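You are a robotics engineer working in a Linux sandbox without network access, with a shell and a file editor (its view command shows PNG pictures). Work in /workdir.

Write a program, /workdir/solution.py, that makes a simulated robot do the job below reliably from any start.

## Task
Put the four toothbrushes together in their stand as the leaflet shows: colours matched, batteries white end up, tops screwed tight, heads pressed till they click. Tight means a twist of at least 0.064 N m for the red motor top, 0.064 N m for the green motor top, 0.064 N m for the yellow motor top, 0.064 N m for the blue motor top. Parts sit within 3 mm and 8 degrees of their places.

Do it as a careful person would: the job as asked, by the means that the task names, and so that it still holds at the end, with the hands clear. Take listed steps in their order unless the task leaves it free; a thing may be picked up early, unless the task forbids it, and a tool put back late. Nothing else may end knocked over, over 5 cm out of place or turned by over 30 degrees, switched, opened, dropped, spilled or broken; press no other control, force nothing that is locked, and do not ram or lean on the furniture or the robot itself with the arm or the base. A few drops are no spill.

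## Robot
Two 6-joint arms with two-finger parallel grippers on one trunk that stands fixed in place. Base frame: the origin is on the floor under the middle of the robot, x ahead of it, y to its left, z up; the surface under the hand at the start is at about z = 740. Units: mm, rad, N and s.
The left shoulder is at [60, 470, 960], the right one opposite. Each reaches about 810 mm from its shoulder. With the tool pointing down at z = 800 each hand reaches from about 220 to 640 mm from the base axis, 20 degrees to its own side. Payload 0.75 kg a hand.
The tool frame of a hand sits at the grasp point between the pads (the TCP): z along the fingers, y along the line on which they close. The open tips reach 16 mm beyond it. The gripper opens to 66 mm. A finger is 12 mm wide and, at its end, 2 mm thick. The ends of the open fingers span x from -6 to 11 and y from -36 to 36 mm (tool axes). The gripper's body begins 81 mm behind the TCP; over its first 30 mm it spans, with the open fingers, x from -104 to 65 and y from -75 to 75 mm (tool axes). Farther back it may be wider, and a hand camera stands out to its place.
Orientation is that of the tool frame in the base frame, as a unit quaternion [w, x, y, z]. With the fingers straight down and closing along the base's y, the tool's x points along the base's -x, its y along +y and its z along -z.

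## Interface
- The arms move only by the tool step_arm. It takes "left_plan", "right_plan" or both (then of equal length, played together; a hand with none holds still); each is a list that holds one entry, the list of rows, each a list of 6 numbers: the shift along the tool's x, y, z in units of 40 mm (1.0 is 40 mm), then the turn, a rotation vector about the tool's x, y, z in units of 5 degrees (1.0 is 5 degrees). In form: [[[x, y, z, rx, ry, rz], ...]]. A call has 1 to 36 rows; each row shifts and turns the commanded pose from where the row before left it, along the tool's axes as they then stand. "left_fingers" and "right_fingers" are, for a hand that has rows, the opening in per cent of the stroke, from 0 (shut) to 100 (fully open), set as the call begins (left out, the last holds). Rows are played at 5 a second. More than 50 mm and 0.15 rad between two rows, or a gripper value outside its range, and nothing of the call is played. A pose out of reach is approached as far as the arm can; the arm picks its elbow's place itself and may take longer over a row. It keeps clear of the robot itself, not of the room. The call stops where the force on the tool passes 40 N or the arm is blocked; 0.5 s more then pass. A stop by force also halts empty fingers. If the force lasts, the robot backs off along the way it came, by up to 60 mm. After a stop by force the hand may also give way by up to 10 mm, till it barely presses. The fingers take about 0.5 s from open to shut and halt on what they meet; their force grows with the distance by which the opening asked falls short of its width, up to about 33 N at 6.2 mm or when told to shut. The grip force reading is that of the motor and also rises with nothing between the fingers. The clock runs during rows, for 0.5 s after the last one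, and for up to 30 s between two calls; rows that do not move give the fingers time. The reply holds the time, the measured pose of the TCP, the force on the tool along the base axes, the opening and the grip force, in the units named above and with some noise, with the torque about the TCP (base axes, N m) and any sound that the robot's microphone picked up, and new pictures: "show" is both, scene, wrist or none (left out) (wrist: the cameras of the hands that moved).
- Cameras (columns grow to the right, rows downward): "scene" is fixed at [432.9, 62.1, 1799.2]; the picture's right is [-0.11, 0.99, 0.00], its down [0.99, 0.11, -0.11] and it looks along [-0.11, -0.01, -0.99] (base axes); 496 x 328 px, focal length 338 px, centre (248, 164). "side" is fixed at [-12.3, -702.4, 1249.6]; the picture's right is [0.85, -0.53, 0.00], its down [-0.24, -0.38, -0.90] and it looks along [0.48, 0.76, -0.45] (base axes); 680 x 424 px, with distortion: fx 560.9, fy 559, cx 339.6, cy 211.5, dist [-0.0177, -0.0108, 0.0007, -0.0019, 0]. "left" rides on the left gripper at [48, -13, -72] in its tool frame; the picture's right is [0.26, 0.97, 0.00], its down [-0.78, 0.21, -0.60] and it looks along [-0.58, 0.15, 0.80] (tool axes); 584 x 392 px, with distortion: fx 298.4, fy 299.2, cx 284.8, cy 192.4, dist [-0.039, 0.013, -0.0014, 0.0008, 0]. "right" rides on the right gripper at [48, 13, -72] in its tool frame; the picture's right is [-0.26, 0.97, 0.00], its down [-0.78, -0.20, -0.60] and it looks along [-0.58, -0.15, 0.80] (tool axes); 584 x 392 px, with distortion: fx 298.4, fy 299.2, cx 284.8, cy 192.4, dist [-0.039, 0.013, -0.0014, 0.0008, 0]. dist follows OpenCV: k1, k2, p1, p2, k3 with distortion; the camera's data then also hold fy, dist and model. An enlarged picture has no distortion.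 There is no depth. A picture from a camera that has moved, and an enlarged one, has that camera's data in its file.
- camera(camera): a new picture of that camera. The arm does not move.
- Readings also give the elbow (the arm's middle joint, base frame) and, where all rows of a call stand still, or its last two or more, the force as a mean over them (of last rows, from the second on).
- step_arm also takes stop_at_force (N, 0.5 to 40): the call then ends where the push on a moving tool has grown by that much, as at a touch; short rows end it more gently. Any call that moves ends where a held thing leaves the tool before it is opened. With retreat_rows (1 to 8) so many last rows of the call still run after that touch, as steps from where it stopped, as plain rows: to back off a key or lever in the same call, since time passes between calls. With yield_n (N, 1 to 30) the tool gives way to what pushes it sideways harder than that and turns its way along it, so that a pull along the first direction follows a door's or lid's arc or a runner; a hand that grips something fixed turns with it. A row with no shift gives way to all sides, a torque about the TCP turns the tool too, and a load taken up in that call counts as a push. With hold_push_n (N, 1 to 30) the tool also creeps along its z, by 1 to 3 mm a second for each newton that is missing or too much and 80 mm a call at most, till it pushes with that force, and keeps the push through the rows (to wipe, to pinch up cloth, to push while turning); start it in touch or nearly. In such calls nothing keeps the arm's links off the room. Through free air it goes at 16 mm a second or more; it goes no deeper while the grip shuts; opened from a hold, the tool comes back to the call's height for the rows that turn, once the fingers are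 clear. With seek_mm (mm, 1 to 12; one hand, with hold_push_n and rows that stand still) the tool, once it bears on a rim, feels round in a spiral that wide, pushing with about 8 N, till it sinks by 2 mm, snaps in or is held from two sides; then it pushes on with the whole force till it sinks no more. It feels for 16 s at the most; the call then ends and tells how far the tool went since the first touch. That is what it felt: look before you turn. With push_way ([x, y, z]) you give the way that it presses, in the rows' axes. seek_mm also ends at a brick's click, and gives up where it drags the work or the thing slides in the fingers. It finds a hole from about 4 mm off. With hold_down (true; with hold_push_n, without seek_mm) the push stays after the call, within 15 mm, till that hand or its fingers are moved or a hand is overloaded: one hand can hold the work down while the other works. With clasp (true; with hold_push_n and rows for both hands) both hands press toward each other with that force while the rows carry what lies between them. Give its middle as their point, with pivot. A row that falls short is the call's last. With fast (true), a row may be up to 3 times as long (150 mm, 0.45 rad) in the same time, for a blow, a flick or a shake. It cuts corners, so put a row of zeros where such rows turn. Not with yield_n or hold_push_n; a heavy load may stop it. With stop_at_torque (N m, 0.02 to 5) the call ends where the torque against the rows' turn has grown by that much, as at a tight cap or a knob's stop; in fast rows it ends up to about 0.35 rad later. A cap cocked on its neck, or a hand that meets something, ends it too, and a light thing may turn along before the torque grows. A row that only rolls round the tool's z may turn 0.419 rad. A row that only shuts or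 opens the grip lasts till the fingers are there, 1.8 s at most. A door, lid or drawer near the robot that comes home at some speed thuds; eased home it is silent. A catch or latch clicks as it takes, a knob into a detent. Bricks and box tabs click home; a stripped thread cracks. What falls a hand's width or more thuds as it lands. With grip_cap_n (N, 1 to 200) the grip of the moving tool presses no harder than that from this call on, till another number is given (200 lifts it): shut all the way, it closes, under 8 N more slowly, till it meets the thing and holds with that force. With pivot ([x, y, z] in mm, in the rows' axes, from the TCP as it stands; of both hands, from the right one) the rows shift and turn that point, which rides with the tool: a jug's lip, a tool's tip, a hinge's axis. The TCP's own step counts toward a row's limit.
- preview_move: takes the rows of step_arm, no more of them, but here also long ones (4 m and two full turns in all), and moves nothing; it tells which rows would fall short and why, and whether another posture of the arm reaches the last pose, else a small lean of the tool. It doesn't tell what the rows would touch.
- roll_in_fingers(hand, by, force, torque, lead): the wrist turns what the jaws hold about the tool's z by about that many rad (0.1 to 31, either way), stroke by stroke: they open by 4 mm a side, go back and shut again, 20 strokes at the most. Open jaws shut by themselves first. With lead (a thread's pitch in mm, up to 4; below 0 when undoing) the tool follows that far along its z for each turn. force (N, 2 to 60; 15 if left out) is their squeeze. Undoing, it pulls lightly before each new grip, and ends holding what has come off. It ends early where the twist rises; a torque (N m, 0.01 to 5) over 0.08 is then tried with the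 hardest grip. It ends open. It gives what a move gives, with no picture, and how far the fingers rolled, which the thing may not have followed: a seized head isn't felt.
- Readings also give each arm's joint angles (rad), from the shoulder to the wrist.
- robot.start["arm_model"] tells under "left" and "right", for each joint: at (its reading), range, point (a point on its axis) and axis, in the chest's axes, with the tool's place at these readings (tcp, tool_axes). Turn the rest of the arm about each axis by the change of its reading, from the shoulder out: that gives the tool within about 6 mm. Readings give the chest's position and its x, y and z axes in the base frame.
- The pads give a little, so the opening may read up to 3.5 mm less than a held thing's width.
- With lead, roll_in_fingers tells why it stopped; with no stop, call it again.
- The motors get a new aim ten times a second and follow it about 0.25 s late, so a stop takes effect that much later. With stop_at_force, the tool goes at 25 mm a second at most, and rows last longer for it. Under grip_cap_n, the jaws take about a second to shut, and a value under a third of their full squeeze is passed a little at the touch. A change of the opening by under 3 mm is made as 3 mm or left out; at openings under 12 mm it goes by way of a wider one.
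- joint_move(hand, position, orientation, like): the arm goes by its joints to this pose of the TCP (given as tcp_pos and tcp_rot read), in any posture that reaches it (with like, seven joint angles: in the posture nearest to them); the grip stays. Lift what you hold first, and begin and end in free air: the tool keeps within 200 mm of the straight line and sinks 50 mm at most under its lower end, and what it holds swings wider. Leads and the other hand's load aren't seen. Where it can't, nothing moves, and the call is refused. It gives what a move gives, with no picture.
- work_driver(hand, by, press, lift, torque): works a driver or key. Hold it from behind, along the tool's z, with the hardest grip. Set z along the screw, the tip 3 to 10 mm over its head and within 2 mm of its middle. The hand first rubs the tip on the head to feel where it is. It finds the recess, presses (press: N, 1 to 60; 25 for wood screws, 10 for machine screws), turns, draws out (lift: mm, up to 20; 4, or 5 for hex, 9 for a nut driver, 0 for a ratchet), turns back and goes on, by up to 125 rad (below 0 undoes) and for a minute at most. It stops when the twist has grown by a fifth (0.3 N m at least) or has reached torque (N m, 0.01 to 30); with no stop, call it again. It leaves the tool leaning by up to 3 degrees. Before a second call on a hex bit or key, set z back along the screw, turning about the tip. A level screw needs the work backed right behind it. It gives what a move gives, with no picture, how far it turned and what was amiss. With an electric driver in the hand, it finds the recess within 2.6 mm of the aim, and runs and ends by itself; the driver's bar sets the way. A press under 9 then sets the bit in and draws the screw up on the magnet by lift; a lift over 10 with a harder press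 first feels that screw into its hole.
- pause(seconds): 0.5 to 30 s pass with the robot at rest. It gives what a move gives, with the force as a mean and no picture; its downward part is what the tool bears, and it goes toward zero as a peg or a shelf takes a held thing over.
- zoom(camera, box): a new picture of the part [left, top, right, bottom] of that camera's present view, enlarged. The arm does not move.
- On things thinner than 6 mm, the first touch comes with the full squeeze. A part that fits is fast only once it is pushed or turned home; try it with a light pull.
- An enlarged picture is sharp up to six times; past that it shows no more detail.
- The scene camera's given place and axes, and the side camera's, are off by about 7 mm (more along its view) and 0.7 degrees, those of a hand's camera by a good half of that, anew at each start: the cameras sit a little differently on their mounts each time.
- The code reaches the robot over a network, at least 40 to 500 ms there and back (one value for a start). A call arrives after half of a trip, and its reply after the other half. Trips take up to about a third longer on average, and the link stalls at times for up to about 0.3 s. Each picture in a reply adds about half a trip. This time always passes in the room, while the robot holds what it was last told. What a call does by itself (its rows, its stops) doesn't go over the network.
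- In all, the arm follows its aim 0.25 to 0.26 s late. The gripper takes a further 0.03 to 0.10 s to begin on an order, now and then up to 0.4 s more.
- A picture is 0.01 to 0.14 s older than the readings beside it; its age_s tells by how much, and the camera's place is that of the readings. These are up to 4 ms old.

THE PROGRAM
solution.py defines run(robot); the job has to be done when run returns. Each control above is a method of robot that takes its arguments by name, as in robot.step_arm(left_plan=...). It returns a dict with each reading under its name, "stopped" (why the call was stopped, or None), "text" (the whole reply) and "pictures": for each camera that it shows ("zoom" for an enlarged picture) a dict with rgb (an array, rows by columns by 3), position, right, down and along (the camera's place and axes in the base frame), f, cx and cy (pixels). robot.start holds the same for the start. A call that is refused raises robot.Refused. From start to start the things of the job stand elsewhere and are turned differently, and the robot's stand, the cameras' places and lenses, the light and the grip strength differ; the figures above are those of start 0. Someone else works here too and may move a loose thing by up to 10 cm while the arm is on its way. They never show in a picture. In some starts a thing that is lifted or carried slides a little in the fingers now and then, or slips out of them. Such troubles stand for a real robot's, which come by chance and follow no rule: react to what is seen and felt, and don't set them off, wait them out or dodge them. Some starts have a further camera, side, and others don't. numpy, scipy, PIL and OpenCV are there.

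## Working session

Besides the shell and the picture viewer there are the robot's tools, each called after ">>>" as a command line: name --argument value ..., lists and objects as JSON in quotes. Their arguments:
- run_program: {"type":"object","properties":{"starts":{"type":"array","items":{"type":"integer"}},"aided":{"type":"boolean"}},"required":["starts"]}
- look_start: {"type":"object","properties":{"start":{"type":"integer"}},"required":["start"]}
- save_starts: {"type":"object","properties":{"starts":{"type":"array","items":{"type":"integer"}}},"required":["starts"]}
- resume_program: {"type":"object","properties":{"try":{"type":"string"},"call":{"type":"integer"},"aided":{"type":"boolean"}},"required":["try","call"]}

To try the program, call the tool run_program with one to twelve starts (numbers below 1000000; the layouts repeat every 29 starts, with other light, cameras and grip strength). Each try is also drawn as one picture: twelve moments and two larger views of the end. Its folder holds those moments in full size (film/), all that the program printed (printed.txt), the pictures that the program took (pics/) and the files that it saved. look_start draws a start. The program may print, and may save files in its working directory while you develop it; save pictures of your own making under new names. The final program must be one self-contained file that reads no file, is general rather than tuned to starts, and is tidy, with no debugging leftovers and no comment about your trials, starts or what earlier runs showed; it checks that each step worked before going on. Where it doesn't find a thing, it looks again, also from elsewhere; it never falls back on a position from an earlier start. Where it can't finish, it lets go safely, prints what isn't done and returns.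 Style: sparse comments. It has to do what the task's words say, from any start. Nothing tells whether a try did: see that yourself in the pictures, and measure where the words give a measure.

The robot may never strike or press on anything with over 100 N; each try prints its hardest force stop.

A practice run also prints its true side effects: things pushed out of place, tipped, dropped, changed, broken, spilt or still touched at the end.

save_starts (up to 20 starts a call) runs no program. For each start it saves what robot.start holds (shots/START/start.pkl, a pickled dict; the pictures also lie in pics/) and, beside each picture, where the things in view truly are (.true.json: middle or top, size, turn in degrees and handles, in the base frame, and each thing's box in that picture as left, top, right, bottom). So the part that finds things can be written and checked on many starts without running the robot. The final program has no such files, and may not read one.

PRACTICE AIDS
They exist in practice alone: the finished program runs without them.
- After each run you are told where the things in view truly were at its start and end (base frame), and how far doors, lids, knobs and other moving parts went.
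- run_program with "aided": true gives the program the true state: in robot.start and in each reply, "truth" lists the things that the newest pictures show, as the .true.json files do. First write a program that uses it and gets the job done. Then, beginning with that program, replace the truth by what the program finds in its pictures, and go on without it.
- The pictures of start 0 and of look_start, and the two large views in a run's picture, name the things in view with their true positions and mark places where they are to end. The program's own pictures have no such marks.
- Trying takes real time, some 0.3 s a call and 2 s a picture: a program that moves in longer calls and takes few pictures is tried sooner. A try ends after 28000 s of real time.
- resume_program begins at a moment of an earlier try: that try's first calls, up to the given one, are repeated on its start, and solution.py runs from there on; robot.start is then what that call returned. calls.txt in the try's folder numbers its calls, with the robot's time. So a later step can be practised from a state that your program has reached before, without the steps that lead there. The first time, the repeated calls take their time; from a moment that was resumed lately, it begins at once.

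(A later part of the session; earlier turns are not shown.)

```bash
cd /workdir && cat dev/log.py && wc -l src/*.py && cat build.py
```

```text
import pickle as _pk, os as _os, time as _time, sys as _sys, builtins as _bi, traceback as _tb
np.set_printoptions(precision=1,suppress=True,linewidth=220)
START=int(_os.getcwd().split('start')[-1].split('_')[0])
_logf=open('log.pkl','wb'); _txt=open('log.txt','w'); NCALL=[0]; _t0=_time.time(); NOW=[0]; LAST={}; DEPTH=[0]; JOB=[None]; TRUTH={}
import types as _ty
_m=_ty.ModuleType('sol'); _sys.modules['sol']=_m
for _k,_v in list(globals().items()):
    if isinstance(_v,type) and _v.__module__==__name__: _v.__module__='sol'; setattr(_m,_k,_v)
def rec(kind,**d): _pk.dump(dict(kind=kind,n=NCALL[0],**d),_logf); _logf.flush()
def _f(x):
    if isinstance(x,(float,np.floating)): return f'{x:.2f}'
    if isinstance(x,Arm): return x.side
    return str(x)
def say(*a): _bi.print(f'[{NCALL[0]} {NOW[0]:.0f}s]'+' '*DEPTH[0],*map(_f,a),file=_txt,flush=True)
def print(*a): say('PRINT',*a); _bi.print(f'[{NCALL[0]}]',*a)
_call=Link.call
def _logged(self,control,**kw):
    r=_call(self,control,**kw); NCALL[0]+=1; NOW[0]=r.get('time_s',NOW[0])
    f=sorted(_os.listdir('pics'),key=lambda n:(int(n.split('_')[0]),n))[-1] if r['pictures'] else None
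    for p in r['pictures'].values(): p['file']=LAST['file']='pics/'+f
    rec('call',name=control,kw=kw,r={k:v for k,v in r.items() if k!='pictures'},file=f,wall=_time.time()-_t0)
    for t in r.get('truth') or []: TRUTH[t['name']]=t
    LAST['truth']=r.get('truth') or LAST.get('truth',[])
    extra=[x[:150] for x in r['text'].split('\n') if not x.startswith(('left_','right_','time_s','chest','left joints','right joints','pictures','truth','stops so far'))]
    if control not in('zoom','camera') and extra: say('>',extra)
    return r
Link.call=_logged
def _wrap(cls,name,before=None,after=None):
    f=getattr(cls,name)
    def g(self,*a,**k):
        s=before(self,*a,**k) if before else None; DEPTH[0]+=1
        try: r=f(self,*a,**k)
        except Trouble as e: say('!!',name,e); raise
        finally: DEPTH[0]-=1
        if after: after(self,r,s,*a,**k)
        return r
    setattr(cls,name,g)
_vi=View.__init__
def _view_init(self,picture,gains): _vi(self,picture,gains); self.file=picture.get('file')
View.__init__=_view_init
def keep(tag,v,parts,**k):
    rec('fit',tag=tag,file=v.file,T=v.T,gains=v.gains,hidden=np.packbits(v.hidden>0),parts=[copy(p) for p in parts if p is not None and p.solids],**k)
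def _hv(self,v,pred,arm,*a,**k):
    d=twist(pred,v.T,arm.T[:3,3]); LAST['view']=v
    rec('view',file=v.file,side=arm.side,T=v.T,pred=pred,located=v.located,gains=v.gains,tool=arm.T,read=arm.read,width=arm.reading('gripper_width'),camera=arm.camera,fix=arm.fix)
    say('view',v.file[5:-4],'innov' if v.located else 'unlocated',*([d[:3],'nudge',arm.nudge] if v.located else []))
_wrap(Eyes,'hand_view',lambda s,arm,*a,**k:arm.camera_at(arm.read)[0],_hv)
_wrap(Eyes,'close_up',None,lambda s,r,*a,**k:LAST.update(close=r))
_fit=fit_part
def fit_part(part,*a,**k):
    r=_fit(part,*a,**k); LAST.setdefault('shares',[]).append(round(float(r),2)); return r
def shares(): return LAST.pop('shares',[])
def tilt(p): return round(angle(p.axis,UP)/DEG)
def gdesc(G): return round(np.arctan2(-G[2,0],-G[2,2])/DEG)
def near_truth(p):
    c=[t for t in LAST.get('truth',[]) if p.kind in t['name'] and (p.kind in('battery','head') or p.colour in t['name'])]
    if not c: return ''
    t=min(c,key=lambda t:norm(t['centre']-p.middle)); return f"TRUE {t['centre']} t{t['tilt']} y{t['yaw']}"
def snapshot(job):
    d={k:v for k,v in job.__dict__.items()}; link=job.link; rb,rd=link.robot,link.readings; link.robot=link.readings=None
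    _pk.dump(d,open(f'state_{NCALL[0]}.pkl','wb')); link.robot,link.readings=rb,rd
def _mount(s,kind,brush,*a): JOB[0]=s; say('=== MOUNT',kind,brush); snapshot(s)
_wrap(Job,'mount',_mount)
for _n in('run_down','tighten'): _wrap(Job,_n,lambda s,b,n=_n:(say('===',n,b),JOB.__setitem__(0,s),snapshot(s)))
for _n in('let_go','put_away','set_down','insert'): _wrap(Job,_n,lambda s,*a,n=_n,**k:say(n))
_wrap(Job,'survey',lambda s:say('survey'),lambda s,r,_:(shares(),say('found',len(s.world.parts),'of',len(s.loose),*[f'{p}{p.middle.round().astype(int)}t{tilt(p)}' for p in s.world.parts]),rec('world',world=s.world)))
_wrap(Planner,'plan',None,lambda s,m,*a:say('plan',s.part,m.arm,'cost',m.cost,'take',gdesc(m.take),'give',gdesc(m.give),'open',m.opening,'tip s',apply(m.take,16*UP)[2],'' if m.final else f'STAGE {m.goal[:3,3]} {m.goal[:3,2]}'))
_wrap(Job,'measure',lambda s,arm,p,v:(p.middle,shares()),lambda s,r,o,arm,p,v:(say('measure',p,r,'moved',p.middle-o[0],'tilt',tilt(p),'nudge',arm.nudge,shares()[:8],near_truth(p)),keep('measure',LAST['close'],[p],truth=near_truth(p))))
_wrap(Job,'refind',None,lambda s,r,_,p,v,rad,*a:say('refind',p,r,p.middle) if rad>50 or not r else None)
def _sh(s,r,o,arm,vs,*a):
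    say('held','foot',arm.held.point(0)-o[0][:3,3],'turn',log_rot(arm.held.T[:3,:3]@o[0][:3,:3].T)/DEG,shares())
    for v in vs: keep('held',v,[arm.held,*(a[0] if a else [])])
_wrap(Job,'see_held',lambda s,arm,c,*a:(arm.held.T,shares()),_sh)
_wrap(Job,'align',lambda s,arm,v,*a:(v.eye.copy(),shares()),lambda s,r,o,arm,v,b,h:say('align',arm,v.eye-o[0],shares()) if b.solids else None)
_wrap(Job,'watch',None,lambda s,v,o,spy,t,*a,**k:say('watch',spy,'from',(v.eye-t).round()))
_wrap(Job,'inspect',lambda s,*a:shares(),lambda s,r,o,arm,b,p:(say('inspect',p,r,p.point(0)-b.foot-SEAT[p.kind]*UP,log_rot(p.T[:3,:3])/DEG,shares(),near_truth(p)),keep('inspect',LAST['close'],[p,b])))
_wrap(Job,'top_height',lambda s,*a:shares(),lambda s,r,o,h,t:(say('top z',r,shares(),near_truth(t)),keep('topz',LAST['close'],[t])))
_wrap(Arm,'settle',lambda s,T,*a,**k:NCALL[0],lambda s,r,o,T,*a,**k:say('settle',s.foot(T)-s.foot(s.T),'n',NCALL[0]-o,'bend',s.q[2]-.19))
def _bd(s,r,T,force,path=(),**k):
    say('bear',force,k.get('seek_mm',''),'moved',s.T[:3,3]-T[:3,3],*(['foot',s.held.point(0)-min((b.foot for b in JOB[0].world.brushes.values()),key=lambda f:norm(f-s.held.point(0)))] if s.held else []),'F',s.reading('wrist_force'),'Tq',s.reading('wrist_torque'))
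_wrap(Arm,'bear_down',lambda s,*a,**k:s.T,_bd)
_wrap(Arm,'press',lambda s,f:s.T,lambda s,r,T,f:say('press',r,s.T[:3,3]-T[:3,3]))
_wrap(Arm,'close',None,lambda s,r,*a:say('closed',s.reading('gripper_width'),s.reading('grip_force')))
_ps=plan_hold
def plan_hold(*a):
    h,G,s=_ps(*a); say('hold',h,gdesc(G),G[2,3],'turn',gdesc(s.poses[0]),s.sweep/DEG,s.cost); return h,G,s
_run=run; _init=Job.__init__; RESUME=(open('/workdir/tmp/resume.txt').read().split() if _os.path.exists('/workdir/tmp/resume.txt') else None)
def run(robot):
    if robot.start['time_s']>0:
        def init(self,robot):
            self.__dict__.update(_pk.load(open(RESUME[0],'rb'))); self.link.robot,self.link.readings=robot,robot.start; NCALL[0]=int(RESUME[0].split('_')[-1][:-4])
        Job.__init__=init; Job.calibrate=lambda s:None
    try: _run(robot)
    except Exception: say(_tb.format_exc()); raise
    finally: say('END wall',_time.time()-_t0,'cpu',_time.process_time())
   121 src/10_geometry.py
   174 src/20_vision.py
   214 src/30_parts.py
   126 src/35_stand.py
    33 src/38_hand.py
   327 src/40_arm.py
    82 src/45_eyes.py
   181 src/50_finding.py
   234 src/55_plans.py
   313 src/60_handling.py
   280 src/70_job.py
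  2085 total
import glob,sys
src=''.join(open(f).read() for f in sorted(glob.glob('/workdir/src/*.py')))
open('/workdir/dev/sol.py','w').write(src)
if len(sys.argv)>1:
    extra=''.join('\n'+open('/workdir/dev/'+a).read() for a in sys.argv[1:] if a!='final')
    open('/workdir/solution.py','w').write(src+extra)
```

```bash
cd /workdir && cat src/70_job.py
```

```text
# ---------------------------------------------------------------- the job

class Job(Hands):
    """The steps of the leaflet."""

    def on(self, brush, height):
        return pose(self.world.stand.T[:3, :3], brush.point(height))

    def align(self, views, brush, height):
        """Shift the views of some hands, and the hands, so that a brush is seen in its place near a height."""
        def fit(chosen):
            trial = copy(brush)
            trial.covered = max(brush.covered, FLOOR + min(height, SEAT['ring']) - 45)
            share = fit_part(trial, chosen, certainty([2.5, 2.5, 0.3 if len(chosen) > 1 else 1.5] + [0.01] * 3),
                             (6, 4, 2.5, 1.5, 0.8, 0.5), self.world.things(brush))
            return share, trial.point(height) - brush.point(height)

        fits = {view: fit([view]) for view in views.values() if brush.solids}
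        good = [view for view in fits if fits[view][0] > 0.48]
        if good:
            moved = (fit(good) if len(good) > 1 else fits[good[0]])[1]
            for arm, view in views.items():
                shift = -moved - view.slip if view in good else -moved * [0.7, 0.7, 0]
                view.T, view.doubt = shifted(view.T, shift), 0.2 if view in good else 1.5
                arm.correct(shift)

    def sight(self, arm, brush, views=None):
        """Measure where the held part is over a brush, in a view of each hand."""
        part = arm.held
        X = np.vstack([swollen(part.hull(), 5), circle(brush.point(ENTRY[part.kind] - 25), 17)[0]])
        views = views or {hand: self.eyes.close_up(hand, X) for hand in self.arms}
        self.align(views, brush, ENTRY[part.kind])
        return self.see_held(arm, views[arm], views[self.other(arm)], [brush] if brush.solids else [])

    def insert(self, arm, brush):
        """Bring the held part over its brush and down into it, or onto it, while the other hand watches."""
        part, spy = arm.held, self.other(arm)
        kind, entry = part.kind, ENTRY[part.kind]
        enough, clear = entry - {'top': 2.4, 'head': 2.5, 'handle': 24}.get(kind, 12), max(brush.length - entry, 0)
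        fall = 4 + int(entry - min(RELEASE[kind], entry - 3)) // 3

        def over(gap, aside=0 * EX, lean=0 * EX):
            T = self.on(brush, entry + gap)
            return twisted(T, np.r_[aside, lean], T[:3, 3]) @ inv(arm.hold)

        def height():
            return part.point(0)[2] - FLOOR

        self.travel(arm, over(clear + 26))
        seen = self.watch(spy, brush.point(entry + 5), [brush, part], [over(clear + 7), over(RELEASE[kind] - entry)])
        seen = self.sight(arm, brush, {spy: seen, arm: self.view(arm)})
        if self.world.cost(arm, over(0), arm.reading('gripper_width'), PLACING[:2], [part]) == np.inf:
            raise Trouble(f'the {part} has slid too far in the fingers')
        way, lean = plan_draw(self.world, arm, self.on(brush, entry))
        aside, beyond = -1.8 * way * lean.any(), way * (5 if brush.solids else 1.5)
        for attempt in range(5):
            if lean.any() or abs(height() - entry - clear - 22) > 8 or norm((part.point(0) - brush.foot)[:2]) > 6:
                arm.line(over(clear + 20, lean=lean), 6)
            arm.line(over(clear + 8, lean=lean), 4, rest=2)
            if not self.sight(arm, brush) and not seen:
                raise Trouble(f'the {part} is not seen in the fingers')
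            arm.settle(over(clear / 2 + 3.5, aside * (1 - clear / 20), lean), 2.5, 1 if lean.any() else 0.7, 2)
            arm.line(over(-1.5, aside, lean), 2, free=False)
            if lean.any():
                arm.draw([over(-1, beyond, lean), over(-1, beyond / 2), over(-1)], fall)
            else:
                arm.bear_down(2.5, rest=fall)
            if height() > enough:
                arm.bear_down(4, rest=3, seek_mm=3)
            if height() < enough and kind == 'top':
                self.sight(arm, brush)
            if height() < enough:
                return
            arm.line(shifted(arm.T, (entry + clear + 22 - height()) * UP), 6)
        raise Trouble(f'the {part} does not go in')

    def inspect(self, spy, brush, part):
        """Look for a part that was let go on a brush, if need be from more sides. True if it is there."""
        seat, tried = SEAT[part.kind], []
        part.T, part.covered = self.on(brush, seat), FLOOR + (ENTRY[part.kind] + 1) * (part.kind in ('handle', 'battery'))
        for count in range(4):
            if count or np.abs(spy.q - PARK).max() < 0.3:
                spy = self.other(spy) if count % 2 else spy
                self.park(self.other(spy))
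                tried.append(self.watch(spy, brush.point(max(seat + 15, ENTRY[part.kind] + 5)), [brush], tried=tried))
            close = self.eyes.close_up(spy, swollen(np.vstack([part.hull(), brush.point(seat - 20)]), 12))
            self.align({spy: close}, brush, seat)
            best = (0.45, None)
            for lift in (0, 5, 10, 16):
                trial = copy(part)
                trial.T = shifted(part.T, lift * UP)
                share = fit_part(trial, [close], certainty([0.4, 0.4, 3, 0.5, 0.5, 15]), others=self.world.things(brush))
                if share > best[0] + 0.03:
                    best = (share, trial.T)
            if best[1] is not None:
                part.T = best[1]
                break
        part.covered = -np.inf
        return best[1] is not None

    def turn_top(self, brush, stroke, alone):
        """Take the top of a brush and turn it clockwise, one stroke each time that this is resumed."""
        arm, opening = stroke.arm, WIDTH['top'] + 10
        poses = pose(p=brush.foot) @ stroke.poses
        view = self.view(arm, self.travel(arm, backed(poses[0], 60), alone, opening=opening, rest=2, show='wrist'))
        self.align({arm: view}, brush, SEAT['top'])
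        arm.settle(backed(poses[0], 38), 10, 2.5, 9, poses[0][:3, 2])
        path = list(arm.solve_all(poses)[0])
        while True:
            arm.settle(poses[0], 10, 1.5, 4)
            arm.close(WIDTH['top'], 200 if alone else 15)
            if alone:
                arm.bear_down(3, thinned(path, arm.q - path[0]))
            else:
                arm.follow(thinned(path, arm.q - path[0]), rest=1, free=False)
            arm.open(opening)
            yield stroke.sweep
            arm.follow(thinned(path[::-1]))

    def run_down(self, brush):
        """Screw a top down with one hand; at the end the handle turns along."""
        stroke = min((plan_stroke(self.world, arm, brush) for arm in self.arms), key=by_cost)
        if stroke.poses is not None:
            turned = 0
            for sweep in self.turn_top(brush, stroke, True):
                turned += sweep
                if turned > 6.3 * np.pi:
                    break
            self.withdraw(stroke.arm, distance=55, prefer=-stroke.arm.T[:3, 2])
        brush.slack = 1

    def tighten(self, brush):
        """Hold the handle and turn the top till it sinks no more and the fingers slip on it."""
        holder, hold, stroke = plan_hold(self.world, self.arms, brush)
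        T = pose(p=brush.foot) @ hold
        view = self.view(holder, self.travel(holder, backed(T, 55), opening=WIDTH['handle'] + 8, rest=2, show='wrist'))
        self.align({holder: view}, brush, SEAT['top'])
        holder.settle(backed(T, 22), 10, 1.5, 3, T[:3, 2])
        holder.settle(T, 8, 1.2, 2.5, T[:3, 2])
        holder.close(WIDTH['handle'])
        top = Part('top', brush.colour, self.on(brush, SEAT['top']))
        before, turned, total = self.top_height(holder, top), 0, 0
        for sweep in self.turn_top(brush, stroke, False):
            turned, total = turned + sweep, total + sweep
            if turned > 80 * DEG:
                now = self.top_height(holder, top)
                tight = before - now < 0.45 * PITCH * turned / (2 * np.pi) and holder.grips(WIDTH['handle'])
                before, turned = now, 0
                if tight or total > 8 * np.pi:
                    break
        self.withdraw(stroke.arm, distance=55, prefer=-stroke.arm.T[:3, 2])
        self.park(stroke.arm)
        holder.open(WIDTH['handle'] + 8)
        self.withdraw(holder, distance=55, prefer=-holder.T[:3, 2])
        if top.point(0)[2] > FLOOR + SEAT['top'] + 3.5:
            self.run_down(brush)
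            raise Trouble(f'the {top} had not caught its thread')
        if not tight:
            raise Trouble(f'the {top} is not tight')
        brush.slack = 0

    def top_height(self, holder, top):
        """The height of the top's foot over the fingers that hold the handle."""
        close = self.eyes.close_up(holder, swollen(top.hull()[:64], 10))
        if fit_part(top, [close], certainty([1, 1, 4, 0.5, 0.5, 1]), (6, 3, 1.5, 0.8, 0.5)) < 0.25:
            raise Trouble(f'the {top} is not seen')
        return (top.point(0) - holder.T[:3, 3]) @ top.axis

    def choose(self, kind, brush):
        """The loose part that goes on a brush next."""
        for _ in range(3):
            if self.stale:
                self.survey()
            parts = [p for p in self.world.parts if p.kind == kind and p.colour not in set(COLOURS) - {brush.colour}]
            if parts:
                side = np.sign(brush.foot[1] - self.world.stand.T[1, 3])
                return max(parts, key=lambda part: (self.world.perched(part), side * part.middle[1]))
            self.stale = True
        raise Trouble(f'no {kind} for the {brush} is to be found')

    def place(self, part, brush, avoid):
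        """Take a part and let it go on a brush. Gives the hand that is free to watch."""
        goal = self.on(brush, RELEASE[part.kind])
        for _ in range(4):
            move = self.grip(part, goal, avoid)
            arm = move.arm
            if part.kind == 'head' and norm(part.point(0) - goal[:3, 3]) < 12 and part.axis[2] > 0.98:
                # a head that is on the shaft would lift the brush, so it is put right where it is
                arm.line(pose(goal[:3, :3], part.point(0)) @ inv(arm.hold), rest=1, free=False)
                break
            self.withdraw(arm)
            if move.final:
                self.insert(arm, brush)
                break
            self.set_down(arm, move.goal, move.opening)
            avoid.pop()
        else:
            raise Trouble(f'no grip on the {part} suits its place')
        brush.clicked = part.kind == 'head' and (arm.press(range(8, 37, 4)) or brush.clicked)
        arm.open(move.opening)
        self.world.parts.remove(part)
        self.loose.remove((part.kind, part.colour))
        brush.newcomer = part
        self.withdraw(arm, distance=55)
        return self.other(arm)

    def mount(self, kind, brush, avoid):
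        """Put the next part on a brush, and see that it sits right."""
        spy = self.arms[0] if brush.newcomer else self.place(self.choose(kind, brush), brush, avoid)
        part = brush.newcomer
        seen = self.inspect(spy, brush, part)
        brush.newcomer = None
        off = twist(self.on(brush, SEAT[kind]), part.T, part.point(0))
        if kind == 'head':
            right = brush.clicked and (not seen or off[2] < 4 and abs(off[5]) < 5.5 * DEG)
        else:
            right = seen and off[2] < (8.5 if kind == 'top' else 3)
        if right:
            return brush.add(kind)
        self.loose.append((part.kind, part.colour))
        self.world.parts.append(part)
        self.stale = self.stale or not seen
        raise Trouble(f'the {part} is not in its place')

    def attempt(self, step, *arguments, tries=6):
        for count in range(tries):
            try:
                return step(*arguments)
            except Trouble as trouble:
                print(f'Trying again: {trouble}.' if count + 1 < tries else f'Giving up: {trouble}.')
                self.let_go()
        raise Trouble('a step failed every time')

    def hardship(self, kind, brush):
        try:
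            return Planner(self.world, self.arms, self.choose(kind, brush)).plan(self.on(brush, RELEASE[kind])).cost
        except Trouble:
            return np.inf

    def assemble(self):
        brushes = [self.world.brushes[self.world.stand.colours[k]] for k in (0, 3, 2, 1)]
        for kind in SEAT:
            while waiting := [brush for brush in brushes if kind not in brush.kinds or brush.slack]:
                brush = max(waiting, key=lambda brush: brush.slack)
                if brush.slack:
                    self.attempt(self.run_down if brush.slack > 1 else self.tighten, brush)
                    continue
                if self.hardship(kind, brush) > 14:
                    brush = min(waiting, key=lambda brush: self.hardship(kind, brush))
                self.attempt(self.mount, kind, brush, [])

    def report(self):
        for brush in self.world.brushes.values() if self.world else ():
            missing = [kind for kind in SEAT if kind not in brush.kinds] + ['tightening'] * bool(brush.slack)
            if missing:
                print(f'Not done on the {brush}: {", ".join(missing)}.')


def thinned(path, offset=0):
    """A path with as few rows as its turns allow."""
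    step = 4 if np.abs(np.diff(path, axis=0))[:, :5].max() < 0.01 else 1
    return [q + offset for q in path[step:-1:step] + path[-1:]]


def run(robot):
    job = Job(robot)
    try:
        job.calibrate()
        job.assemble()
        print('All four toothbrushes are put together.')
    except Trouble as trouble:
        print(f'Stopped: {trouble}.')
        job.report()
    for arm in job.arms if job.world else ():
        try:
            job.park(arm)
        except Trouble as trouble:
            print(f'The {arm.side} arm stays where it is: {trouble}.')
```

```bash
cd /workdir && cat src/60_handling.py
```

```text
# ---------------------------------------------------------------- moving about and handling parts

PARK = np.array([0, -0.8, 2, 0, 1.5, 0])
# changes of shoulder and elbow that take the hand up and in
RAISES = [np.array([0, -a, b, 0, 0, 0]) for a, b in
          ((0.04, 0), (0.12, 0), (0.2, 0), (0.3, 0.15), (0.42, 0.15), (0.6, 0.4))]
# views in the stand's axes for the left arm: x, y, distance, heading, tilt, roll
CALIBRATION = [(0, 60, 330, 40, 20, -40), (0, 90, 260, 45, 15, -95), (0, 60, 260, 45, 10, 15),
               (0, 60, 260, -20, 45, 20), (0, 30, 260, 70, 35, -40), (0, -30, 280, 30, 50, -30),
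               (0, 30, 220, 0, 25, -80), (0, -40, 240, 40, 15, 30)]
SURVEY = [(-140, -20, 310, 80, 15, 0), (-80, 60, 320, 45, 0, 0), (-150, 250, 300, -50, 5, 0),
          (-60, 270, 320, 0, -5, 0), (110, 280, 320, 35, 15, 0), (110, 280, 340, -20, 20, 0)]
LOOSE = ([(kind, colour) for kind in ('top', 'handle') for colour in COLOURS] + [('battery', 'purple')] * 4
         + [('head', 'cyan')] * 4 + [('ring', colour) for colour in COLOURS])


class Hands:
    """Both arms, their eyes and what they know of the table."""

    def __init__(self, robot):
        self.link = Link(robot)
        self.arms = [Arm(self.link, side) for side in ('left', 'right')]
        self.eyes = Eyes(self.link, self.arms)
        self.world, self.loose, self.stale, self.surveys = None, list(LOOSE), True, 0

    def other(self, arm):
        return self.arms[arm is self.arms[0]]

    def room(self, arm, poses, opening=0, skip=()):
        return self.world.room(np.array(poses), arm.balls(opening), [arm.held, *skip], self.other(arm).bulk())

    def swing(self, arm, q, **options):
        """Go to a posture over everything that is in the way."""
        arm.correct(-arm.nudge)
        best = (np.inf,)
        for i, j in sorted(np.ndindex(len(RAISES), len(RAISES)), key=sum):
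            stops = [arm.q, arm.q + RAISES[i], q + RAISES[j], q][i == 0:]
            stops[0] = arm.q
            path = [p for a, b in zip(stops, stops[1:]) for p in arm.swing(b, a)]
            fine = np.linspace([arm.q] + path[:-1], path, 3)[1:].swapaxes(0, 1).reshape(-1, 6)
            poses = np.array([arm.T] + [arm.tool(p) for p in fine])
            room = self.room(arm, poses, options.get('opening', 0))
            gone = np.r_[0, np.cumsum(norm(np.diff(poses[:, :3, 3], axis=0)))]
            lack = (np.min([room[0] + 0.2 * gone, room[-1] + 0.2 * (gone[-1] - gone)], 0).clip(None, 22) - room).max()
            if lack < best[0] - 1 and ((arm.low < fine) & (fine < arm.high + 0.05))[:, 1:3].all():
                best = (lack, path, room.min() - min(room[0], room[-1], 2))
            if lack < 2:
                break
        if len(best) == 1 or best[2] < 0:
            raise Trouble('no free way was found')
        return arm.follow(best[1], **options)

    def travel(self, arm, T, alone=True, **options):
        q = arm.solve(T, 0.01)
        if q is None:
            raise Trouble('a pose is out of reach')
        if alone:
            self.park(self.other(arm))
        return self.swing(arm, q, **options)

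    def park(self, arm):
        if np.abs(arm.q - PARK).max() > 0.15:
            self.swing(arm, PARK)

    def withdraw(self, arm, skip=(), distance=45, prefer=UP):
        """Back out along the straight way that leaves the most room."""
        ways = [prefer, UP, -arm.T[:3, 2], *unit(UP + circle(0, 0.4, count=8)[0]), *unit(UP + circle(0, 1, count=8)[0])]
        rooms = [self.room(arm, shifted(arm.T, np.outer([0.15, 0.3, 0.5, 0.75, 1], way) * distance), skip=skip)
                 .clip(None, 6).mean() + 1.5 * way @ prefer for way in ways]
        for k in np.argsort(rooms)[::-1]:
            path = arm.straight(shifted(arm.T, distance * ways[k]), 12)
            if path:
                return arm.follow(path)

    def view(self, arm, reply=None):
        reply = reply or self.link.call('camera', camera=arm.side)
        return self.eyes.hand_view(arm, reply['pictures'][arm.side], self.world.things())

    def watch(self, spy, target, skip, poses=(), tried=()):
        """Post a hand where it sees a point from aside while the other goes through some poses."""
        world, other = self.world, self.other(spy)
        R = tool_axes(np.arange(-100, 101, 10) * DEG, np.arange(25, 66, 10)[:, None] * DEG).reshape(-1, 3, 3)
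        T = np.array([spy.aim(target, distance, axes) for axes in R for distance in (190, 225, 260)])
        sights = apply(T, spy.camera[:3, 3]) - target
        rays = pose(np.array([turn_onto(UP, way) for way in unit(sights)]), target)
        beam = np.c_[np.outer(np.arange(8, 170, 7), UP), np.full(24, 4)]
        free = world.room(rays, beam, skip, placed((*poses, other.T)[0], other.balls()), ground=False)
        behind = world.leaflet.distance(apply(rays, np.outer(np.arange(40, 400, 20), -UP))).min(1)
        cost = (world.cost(spy, T, STROKE, [(0, 0), (30, 0)], other=other.bulk(*poses), margin=6)
                + 3 * ramp(free, 8, -8) + ramp(behind, 30, 10) + 12 * (rays[:, 2, 2] - 0.36) ** 2 + norm(sights) / 150)
        for view in tried:
            cost += 3 * ramp(unit(sights) @ unit(view.eye - target), 0.85, 0.97)
        for _ in range(4):
            k = cost.argmin()
            try:
                return self.view(spy, self.travel(spy, T[k], alone=False, opening=STROKE, rest=2, show='wrist'))
            except Trouble:
                cost[norm(T[:, :3, 3] - T[k, :3, 3]) < 50] = np.inf
        raise Trouble(f'the {spy.side} hand finds no place to watch from')

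    def tour(self, arm, stations, turn=0):
        views = []
        for x, y, distance, heading, tilt, roll in stations:
            R = tool_axes(arm.sign * (heading + turn) * DEG, tilt * DEG) @ rot_z(-arm.sign * roll * DEG)
            T = arm.aim(apply(self.world.stand.T, [x, -arm.sign * y, DECK - 8]), distance, R)
            if arm.solve(T) is not None and T[2, 3] > FLOOR + 120:
                try:
                    views.append(self.view(arm, self.travel(arm, T, opening=STROKE, rest=2, show='wrist')))
                except Trouble:
                    continue
        return views

    def calibrate(self):
        for arm in self.arms:
            arm.follow(arm.swing(PARK))
        self.scene_views()
        self.world = World(self.eyes.stand)
        for arm in self.arms:
            for turn in (0, 15, -15):
                if len(arm.sightings) < 6:
                    self.tour(arm, CALIBRATION, turn)
            if len(arm.sightings) < 6:
                raise Trouble(f'the {arm.side} hand does not see the stand')

    def scene_views(self):
        for name in ['scene', 'scene'] + ['side'] * ('side' in self.eyes.gains):
            try:
                return self.eyes.fixed_views(name)
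            except Trouble:
                continue
        if self.world is None:
            raise Trouble('the stand is not to be seen')
        return []

    def survey(self):
        """Find all loose parts afresh, each time from somewhat other places."""
        world, turn = self.world, (0, 18, -18)[self.surveys % 3]
        views = [view for arm in self.arms[::-1] for view in self.tour(arm, SURVEY, turn)]
        for arm in self.arms:
            self.park(arm)
        views += self.scene_views()
        world.leaflet, world.cloths = world.leaflet or Leaflet(views, world.stand), Cloths(views)
        spots = grid((200, 780), (-520, 620), 4)
        spots = spots[world.cloths.distance(spots + TABLE * UP) > 8]
        world.parts, self.stale, self.surveys = [], False, self.surveys + 1
        for kind, colour in self.loose:
            part = search(kind, colour, views, spots, world.stand, world.things(), [world.leaflet])
            if part:
                part.T = shifted(part.T, -world.stand.distance(part.hull()).min() * UP)
                world.parts.append(part)

    def refind(self, part, view, radius):
        """Seek a part near its last place in one view."""
        stand, others = self.world.stand, self.world.things(part)
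        starts = [shifted(part.T, min(radius / 3, 7) * way) for way in (0 * UP, EX, -EX, EY, -EY)]
        perched = self.world.perched(part)
        found = not perched and search(part.kind, part.colour, [view], around(part.middle, radius, 1.5 + radius / 50),
                                       stand, others)
        best = (0.45, None)
        for T in starts + ([found.T] if found else []):
            trial = Part(part.kind, part.colour, T)
            share = fit_part(trial, [view], resting(trial, 5, 2), (6, 3.5, 2, 1.2, 0.8), others)
            share -= 0.02 * abs(stand.distance(trial.hull()).min()) * (not perched)
            if share > best[0] + 0.02:
                best = (share, trial.T)
        part.T = part.T if best[1] is None else best[1]
        return best[1] is not None

    def audit(self, view, but):
        """Make sure that the loose parts in a view are still where they were."""
        for part in self.world.parts:
            X, normals, names = part.surface()
            own = (names == part.colour) & (apply(part.T, X)[:, 2] > part.middle[2] - 6)
            uv = view.project(apply(part.T, X[own]))
            if part is not but and not self.world.perched(part) and view.shows(uv, 15).all() and norm(view.eye - part.middle) < 400:
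                evidence = Evidence([view], self.world.things(part))
                spots = around(part.T[:3, 3], 6, 3) + part.T[2, 3] * UP
                shown = evidence.share(part.colour, spots, X[own] @ part.T[:3, :3].T).max()
                seen = view.at(evidence.free[0], uv).mean()
                hides_itself = part.kind == 'battery' and abs(unit(view.eye - part.middle) @ part.axis) > 0.9
                if seen > 0.8 and shown < 0.05 and not hides_itself and not self.refind(part, view, 120):
                    self.stale = True
                    raise Trouble(f'the {part} has been moved')

    def measure(self, arm, part, view):
        """Measure a loose part and its neighbours in a hand's view. False if it lies elsewhere."""
        world, before = self.world, part.middle
        if not self.refind(part, view, 20) and not self.refind(part, view, 130):
            self.stale = True
            raise Trouble(f'the {part} is not where it was')
        if norm(part.middle - before) > 30:
            return False
        close = self.eyes.close_up(arm, swollen(part.hull(), 10))
        self.refind(part, close, 6)
        if not world.perched(part):
            sunk = np.clip(-world.stand.distance(part.hull()).min(), -5, 5) * UP
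            part.T, view.T = shifted(part.T, sunk), shifted(view.T, sunk)
            arm.correct(sunk)
        self.audit(view, part)
        for other in world.parts:
            if other is not part and norm(other.middle - part.middle) < 100:
                trial = copy(other)
                if fit_part(trial, [view], resting(trial, 3, 0.3), (5, 3, 1.5, 1), world.things(other)) > 0.55:
                    other.T = trial.T
        return True

    def grip(self, part, goal, avoid):
        """Close a hand on a part with a grasp that suits the goal, or a place where the grip can be changed."""
        move = Planner(self.world, self.arms, part, avoid).plan(goal)
        for attempt in range(5):
            arm = move.arm
            view = self.view(arm, self.travel(arm, self.standoff(part, move), opening=move.opening,
                                              rest=2, show='wrist'))
            measured = self.measure(arm, part, view)
            move = Planner(self.world, [arm] if attempt > 1 and measured else self.arms, part, avoid).plan(goal)
            way = twist(arm.T, self.standoff(part, move), arm.T[:3, 3])
            if measured and move.arm is arm and norm(way[:3]) < 35 and norm(way[3:]) < 25 * DEG:
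                break
        else:
            raise Trouble(f'no grasp of the {part} was settled on')
        T = part.T @ move.take
        avoid.append(move.take)
        if norm(way[:3]) > 4 or norm(way[3:]) > 3 * DEG:
            arm.settle(backed(self.standoff(part, move), -10), 10, 3.5, 9, T[:3, 2], opening=move.opening)
        arm.settle(backed(T, 8), 10, 1.2, 3, T[:3, 2], opening=move.opening)
        arm.settle(T, 4, 1.5, 1.5)
        arm.close(WIDTH[part.kind])
        arm.held, arm.hold = part, shifted(inv(move.give), apply(inv(arm.T), T[:3, 3]) * [1, 0, 1])
        arm.refresh()
        return move

    def standoff(self, part, move):
        T = part.T @ move.take
        proud = 16 - apply(inv(T), part.hull())[:, 2].min()
        for back in np.arange(proud + 26, 0, -8):
            if move.arm.solve(backed(T, back), 0.03) is not None:
                break
        return backed(T, back)

    def see_held(self, arm, own, second=None, others=()):
        """Measure how a part sits in the fingers, even if it has slid or swung in them. False if it is not seen."""
        part, best = arm.held, (0, arm.held.T)
        if arm.reading('gripper_width') < 2:
            raise Trouble(f'the {part} has slipped out')

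        def fit(T, views, play):
            trial, spread = Part(part.kind, part.colour, T), np.linalg.inv(certainty(play, arm.T[:3, :3]))
            spread[3:, 3:] += np.outer(trial.axis, trial.axis) * (12 * DEG) ** 2
            return fit_part(trial, views, np.linalg.inv(spread), others=others), trial.T

        best = fit(part.T, [own], [1.5, 0.8, 1.5, 1.5, 4, 1.5])
        for T in slides(arm, [own] + [second] * bool(second), others) if best[0] < 0.6 else ():
            share, T = fit(T, [own], [3, 0.8, 3, 1.5, 8, 1.5])
            if share > best[0] + 0.06:
                best = (share, T)
        seen, T = best[0] > 0.35, best[1]
        if second:
            both = fit(T if seen else part.T, [own, second], [2.5, 1, 2.5, 1.5, 4, 1.5])[1]
            if second.share > 0.4 and own.share > best[0] - 0.15:
                seen, T = True, shifted(both, second.slip)
                arm.correct(second.slip - own.slip)
        if seen:
            arm.hold = inv(arm.T) @ T
            arm.refresh()
        return seen

    def set_down(self, arm, goal, opening):
        part = arm.held
        reply = self.travel(arm, shifted(goal @ inv(arm.hold), 40 * UP), rest=2, show='wrist')
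        view = self.view(arm, reply)
        self.audit(view, part)
        self.see_held(arm, view)
        self.see_held(arm, self.eyes.close_up(arm, swollen(part.hull(), 10)))
        T = goal @ inv(arm.hold)
        arm.line(shifted(T, 25 * UP), 8)
        arm.line(shifted(T, 3 * UP), 6)
        arm.bear_down(1.5, rest=6)
        arm.open(opening)
        part.T = shifted(goal, (part.middle - apply(goal, part.length / 2 * UP)) * [1, 1, 0])
        self.withdraw(arm, prefer=-arm.T[:3, 2])

    def put_away(self, arm):
        """Set down whatever a hand holds, on the handiest free spot."""
        part, opening = arm.held, WIDTH[arm.held.kind] + 10
        goals = np.array([T @ pose(rot_z(SPINS)) for T in Planner(self.world, [arm], part).rest_poses()])
        goals = goals.reshape(-1, 4, 4)
        cost = self.world.cost(arm, goals @ inv(arm.hold), opening, PLACING, [part])
        if cost.min() == np.inf:
            raise Trouble(f'there is no place for the {part}')
        self.set_down(arm, goals[cost.argmin()], opening)

    def let_go(self):
        """Bring both hands to a safe, empty state, whatever has happened."""
        for arm in sorted(self.arms, key=lambda arm: -arm.T[2, 3]):
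            for _ in range(3):
                try:
                    if arm.held and arm.reading('gripper_width') < 2:
                        arm.held, self.stale = None, True
                    if not arm.held and arm.opening == 0:
                        arm.open(arm.reading('gripper_width') + 9)
                    if self.room(arm, [arm.T])[0] < 12:
                        self.withdraw(arm, prefer=UP if arm.held else -arm.T[:3, 2])
                    if arm.held:
                        self.put_away(arm)
                    break
                except Trouble:
                    self.stale = True


def swollen(X, margin):
    return X + margin * unit(X - X.mean(0))
```

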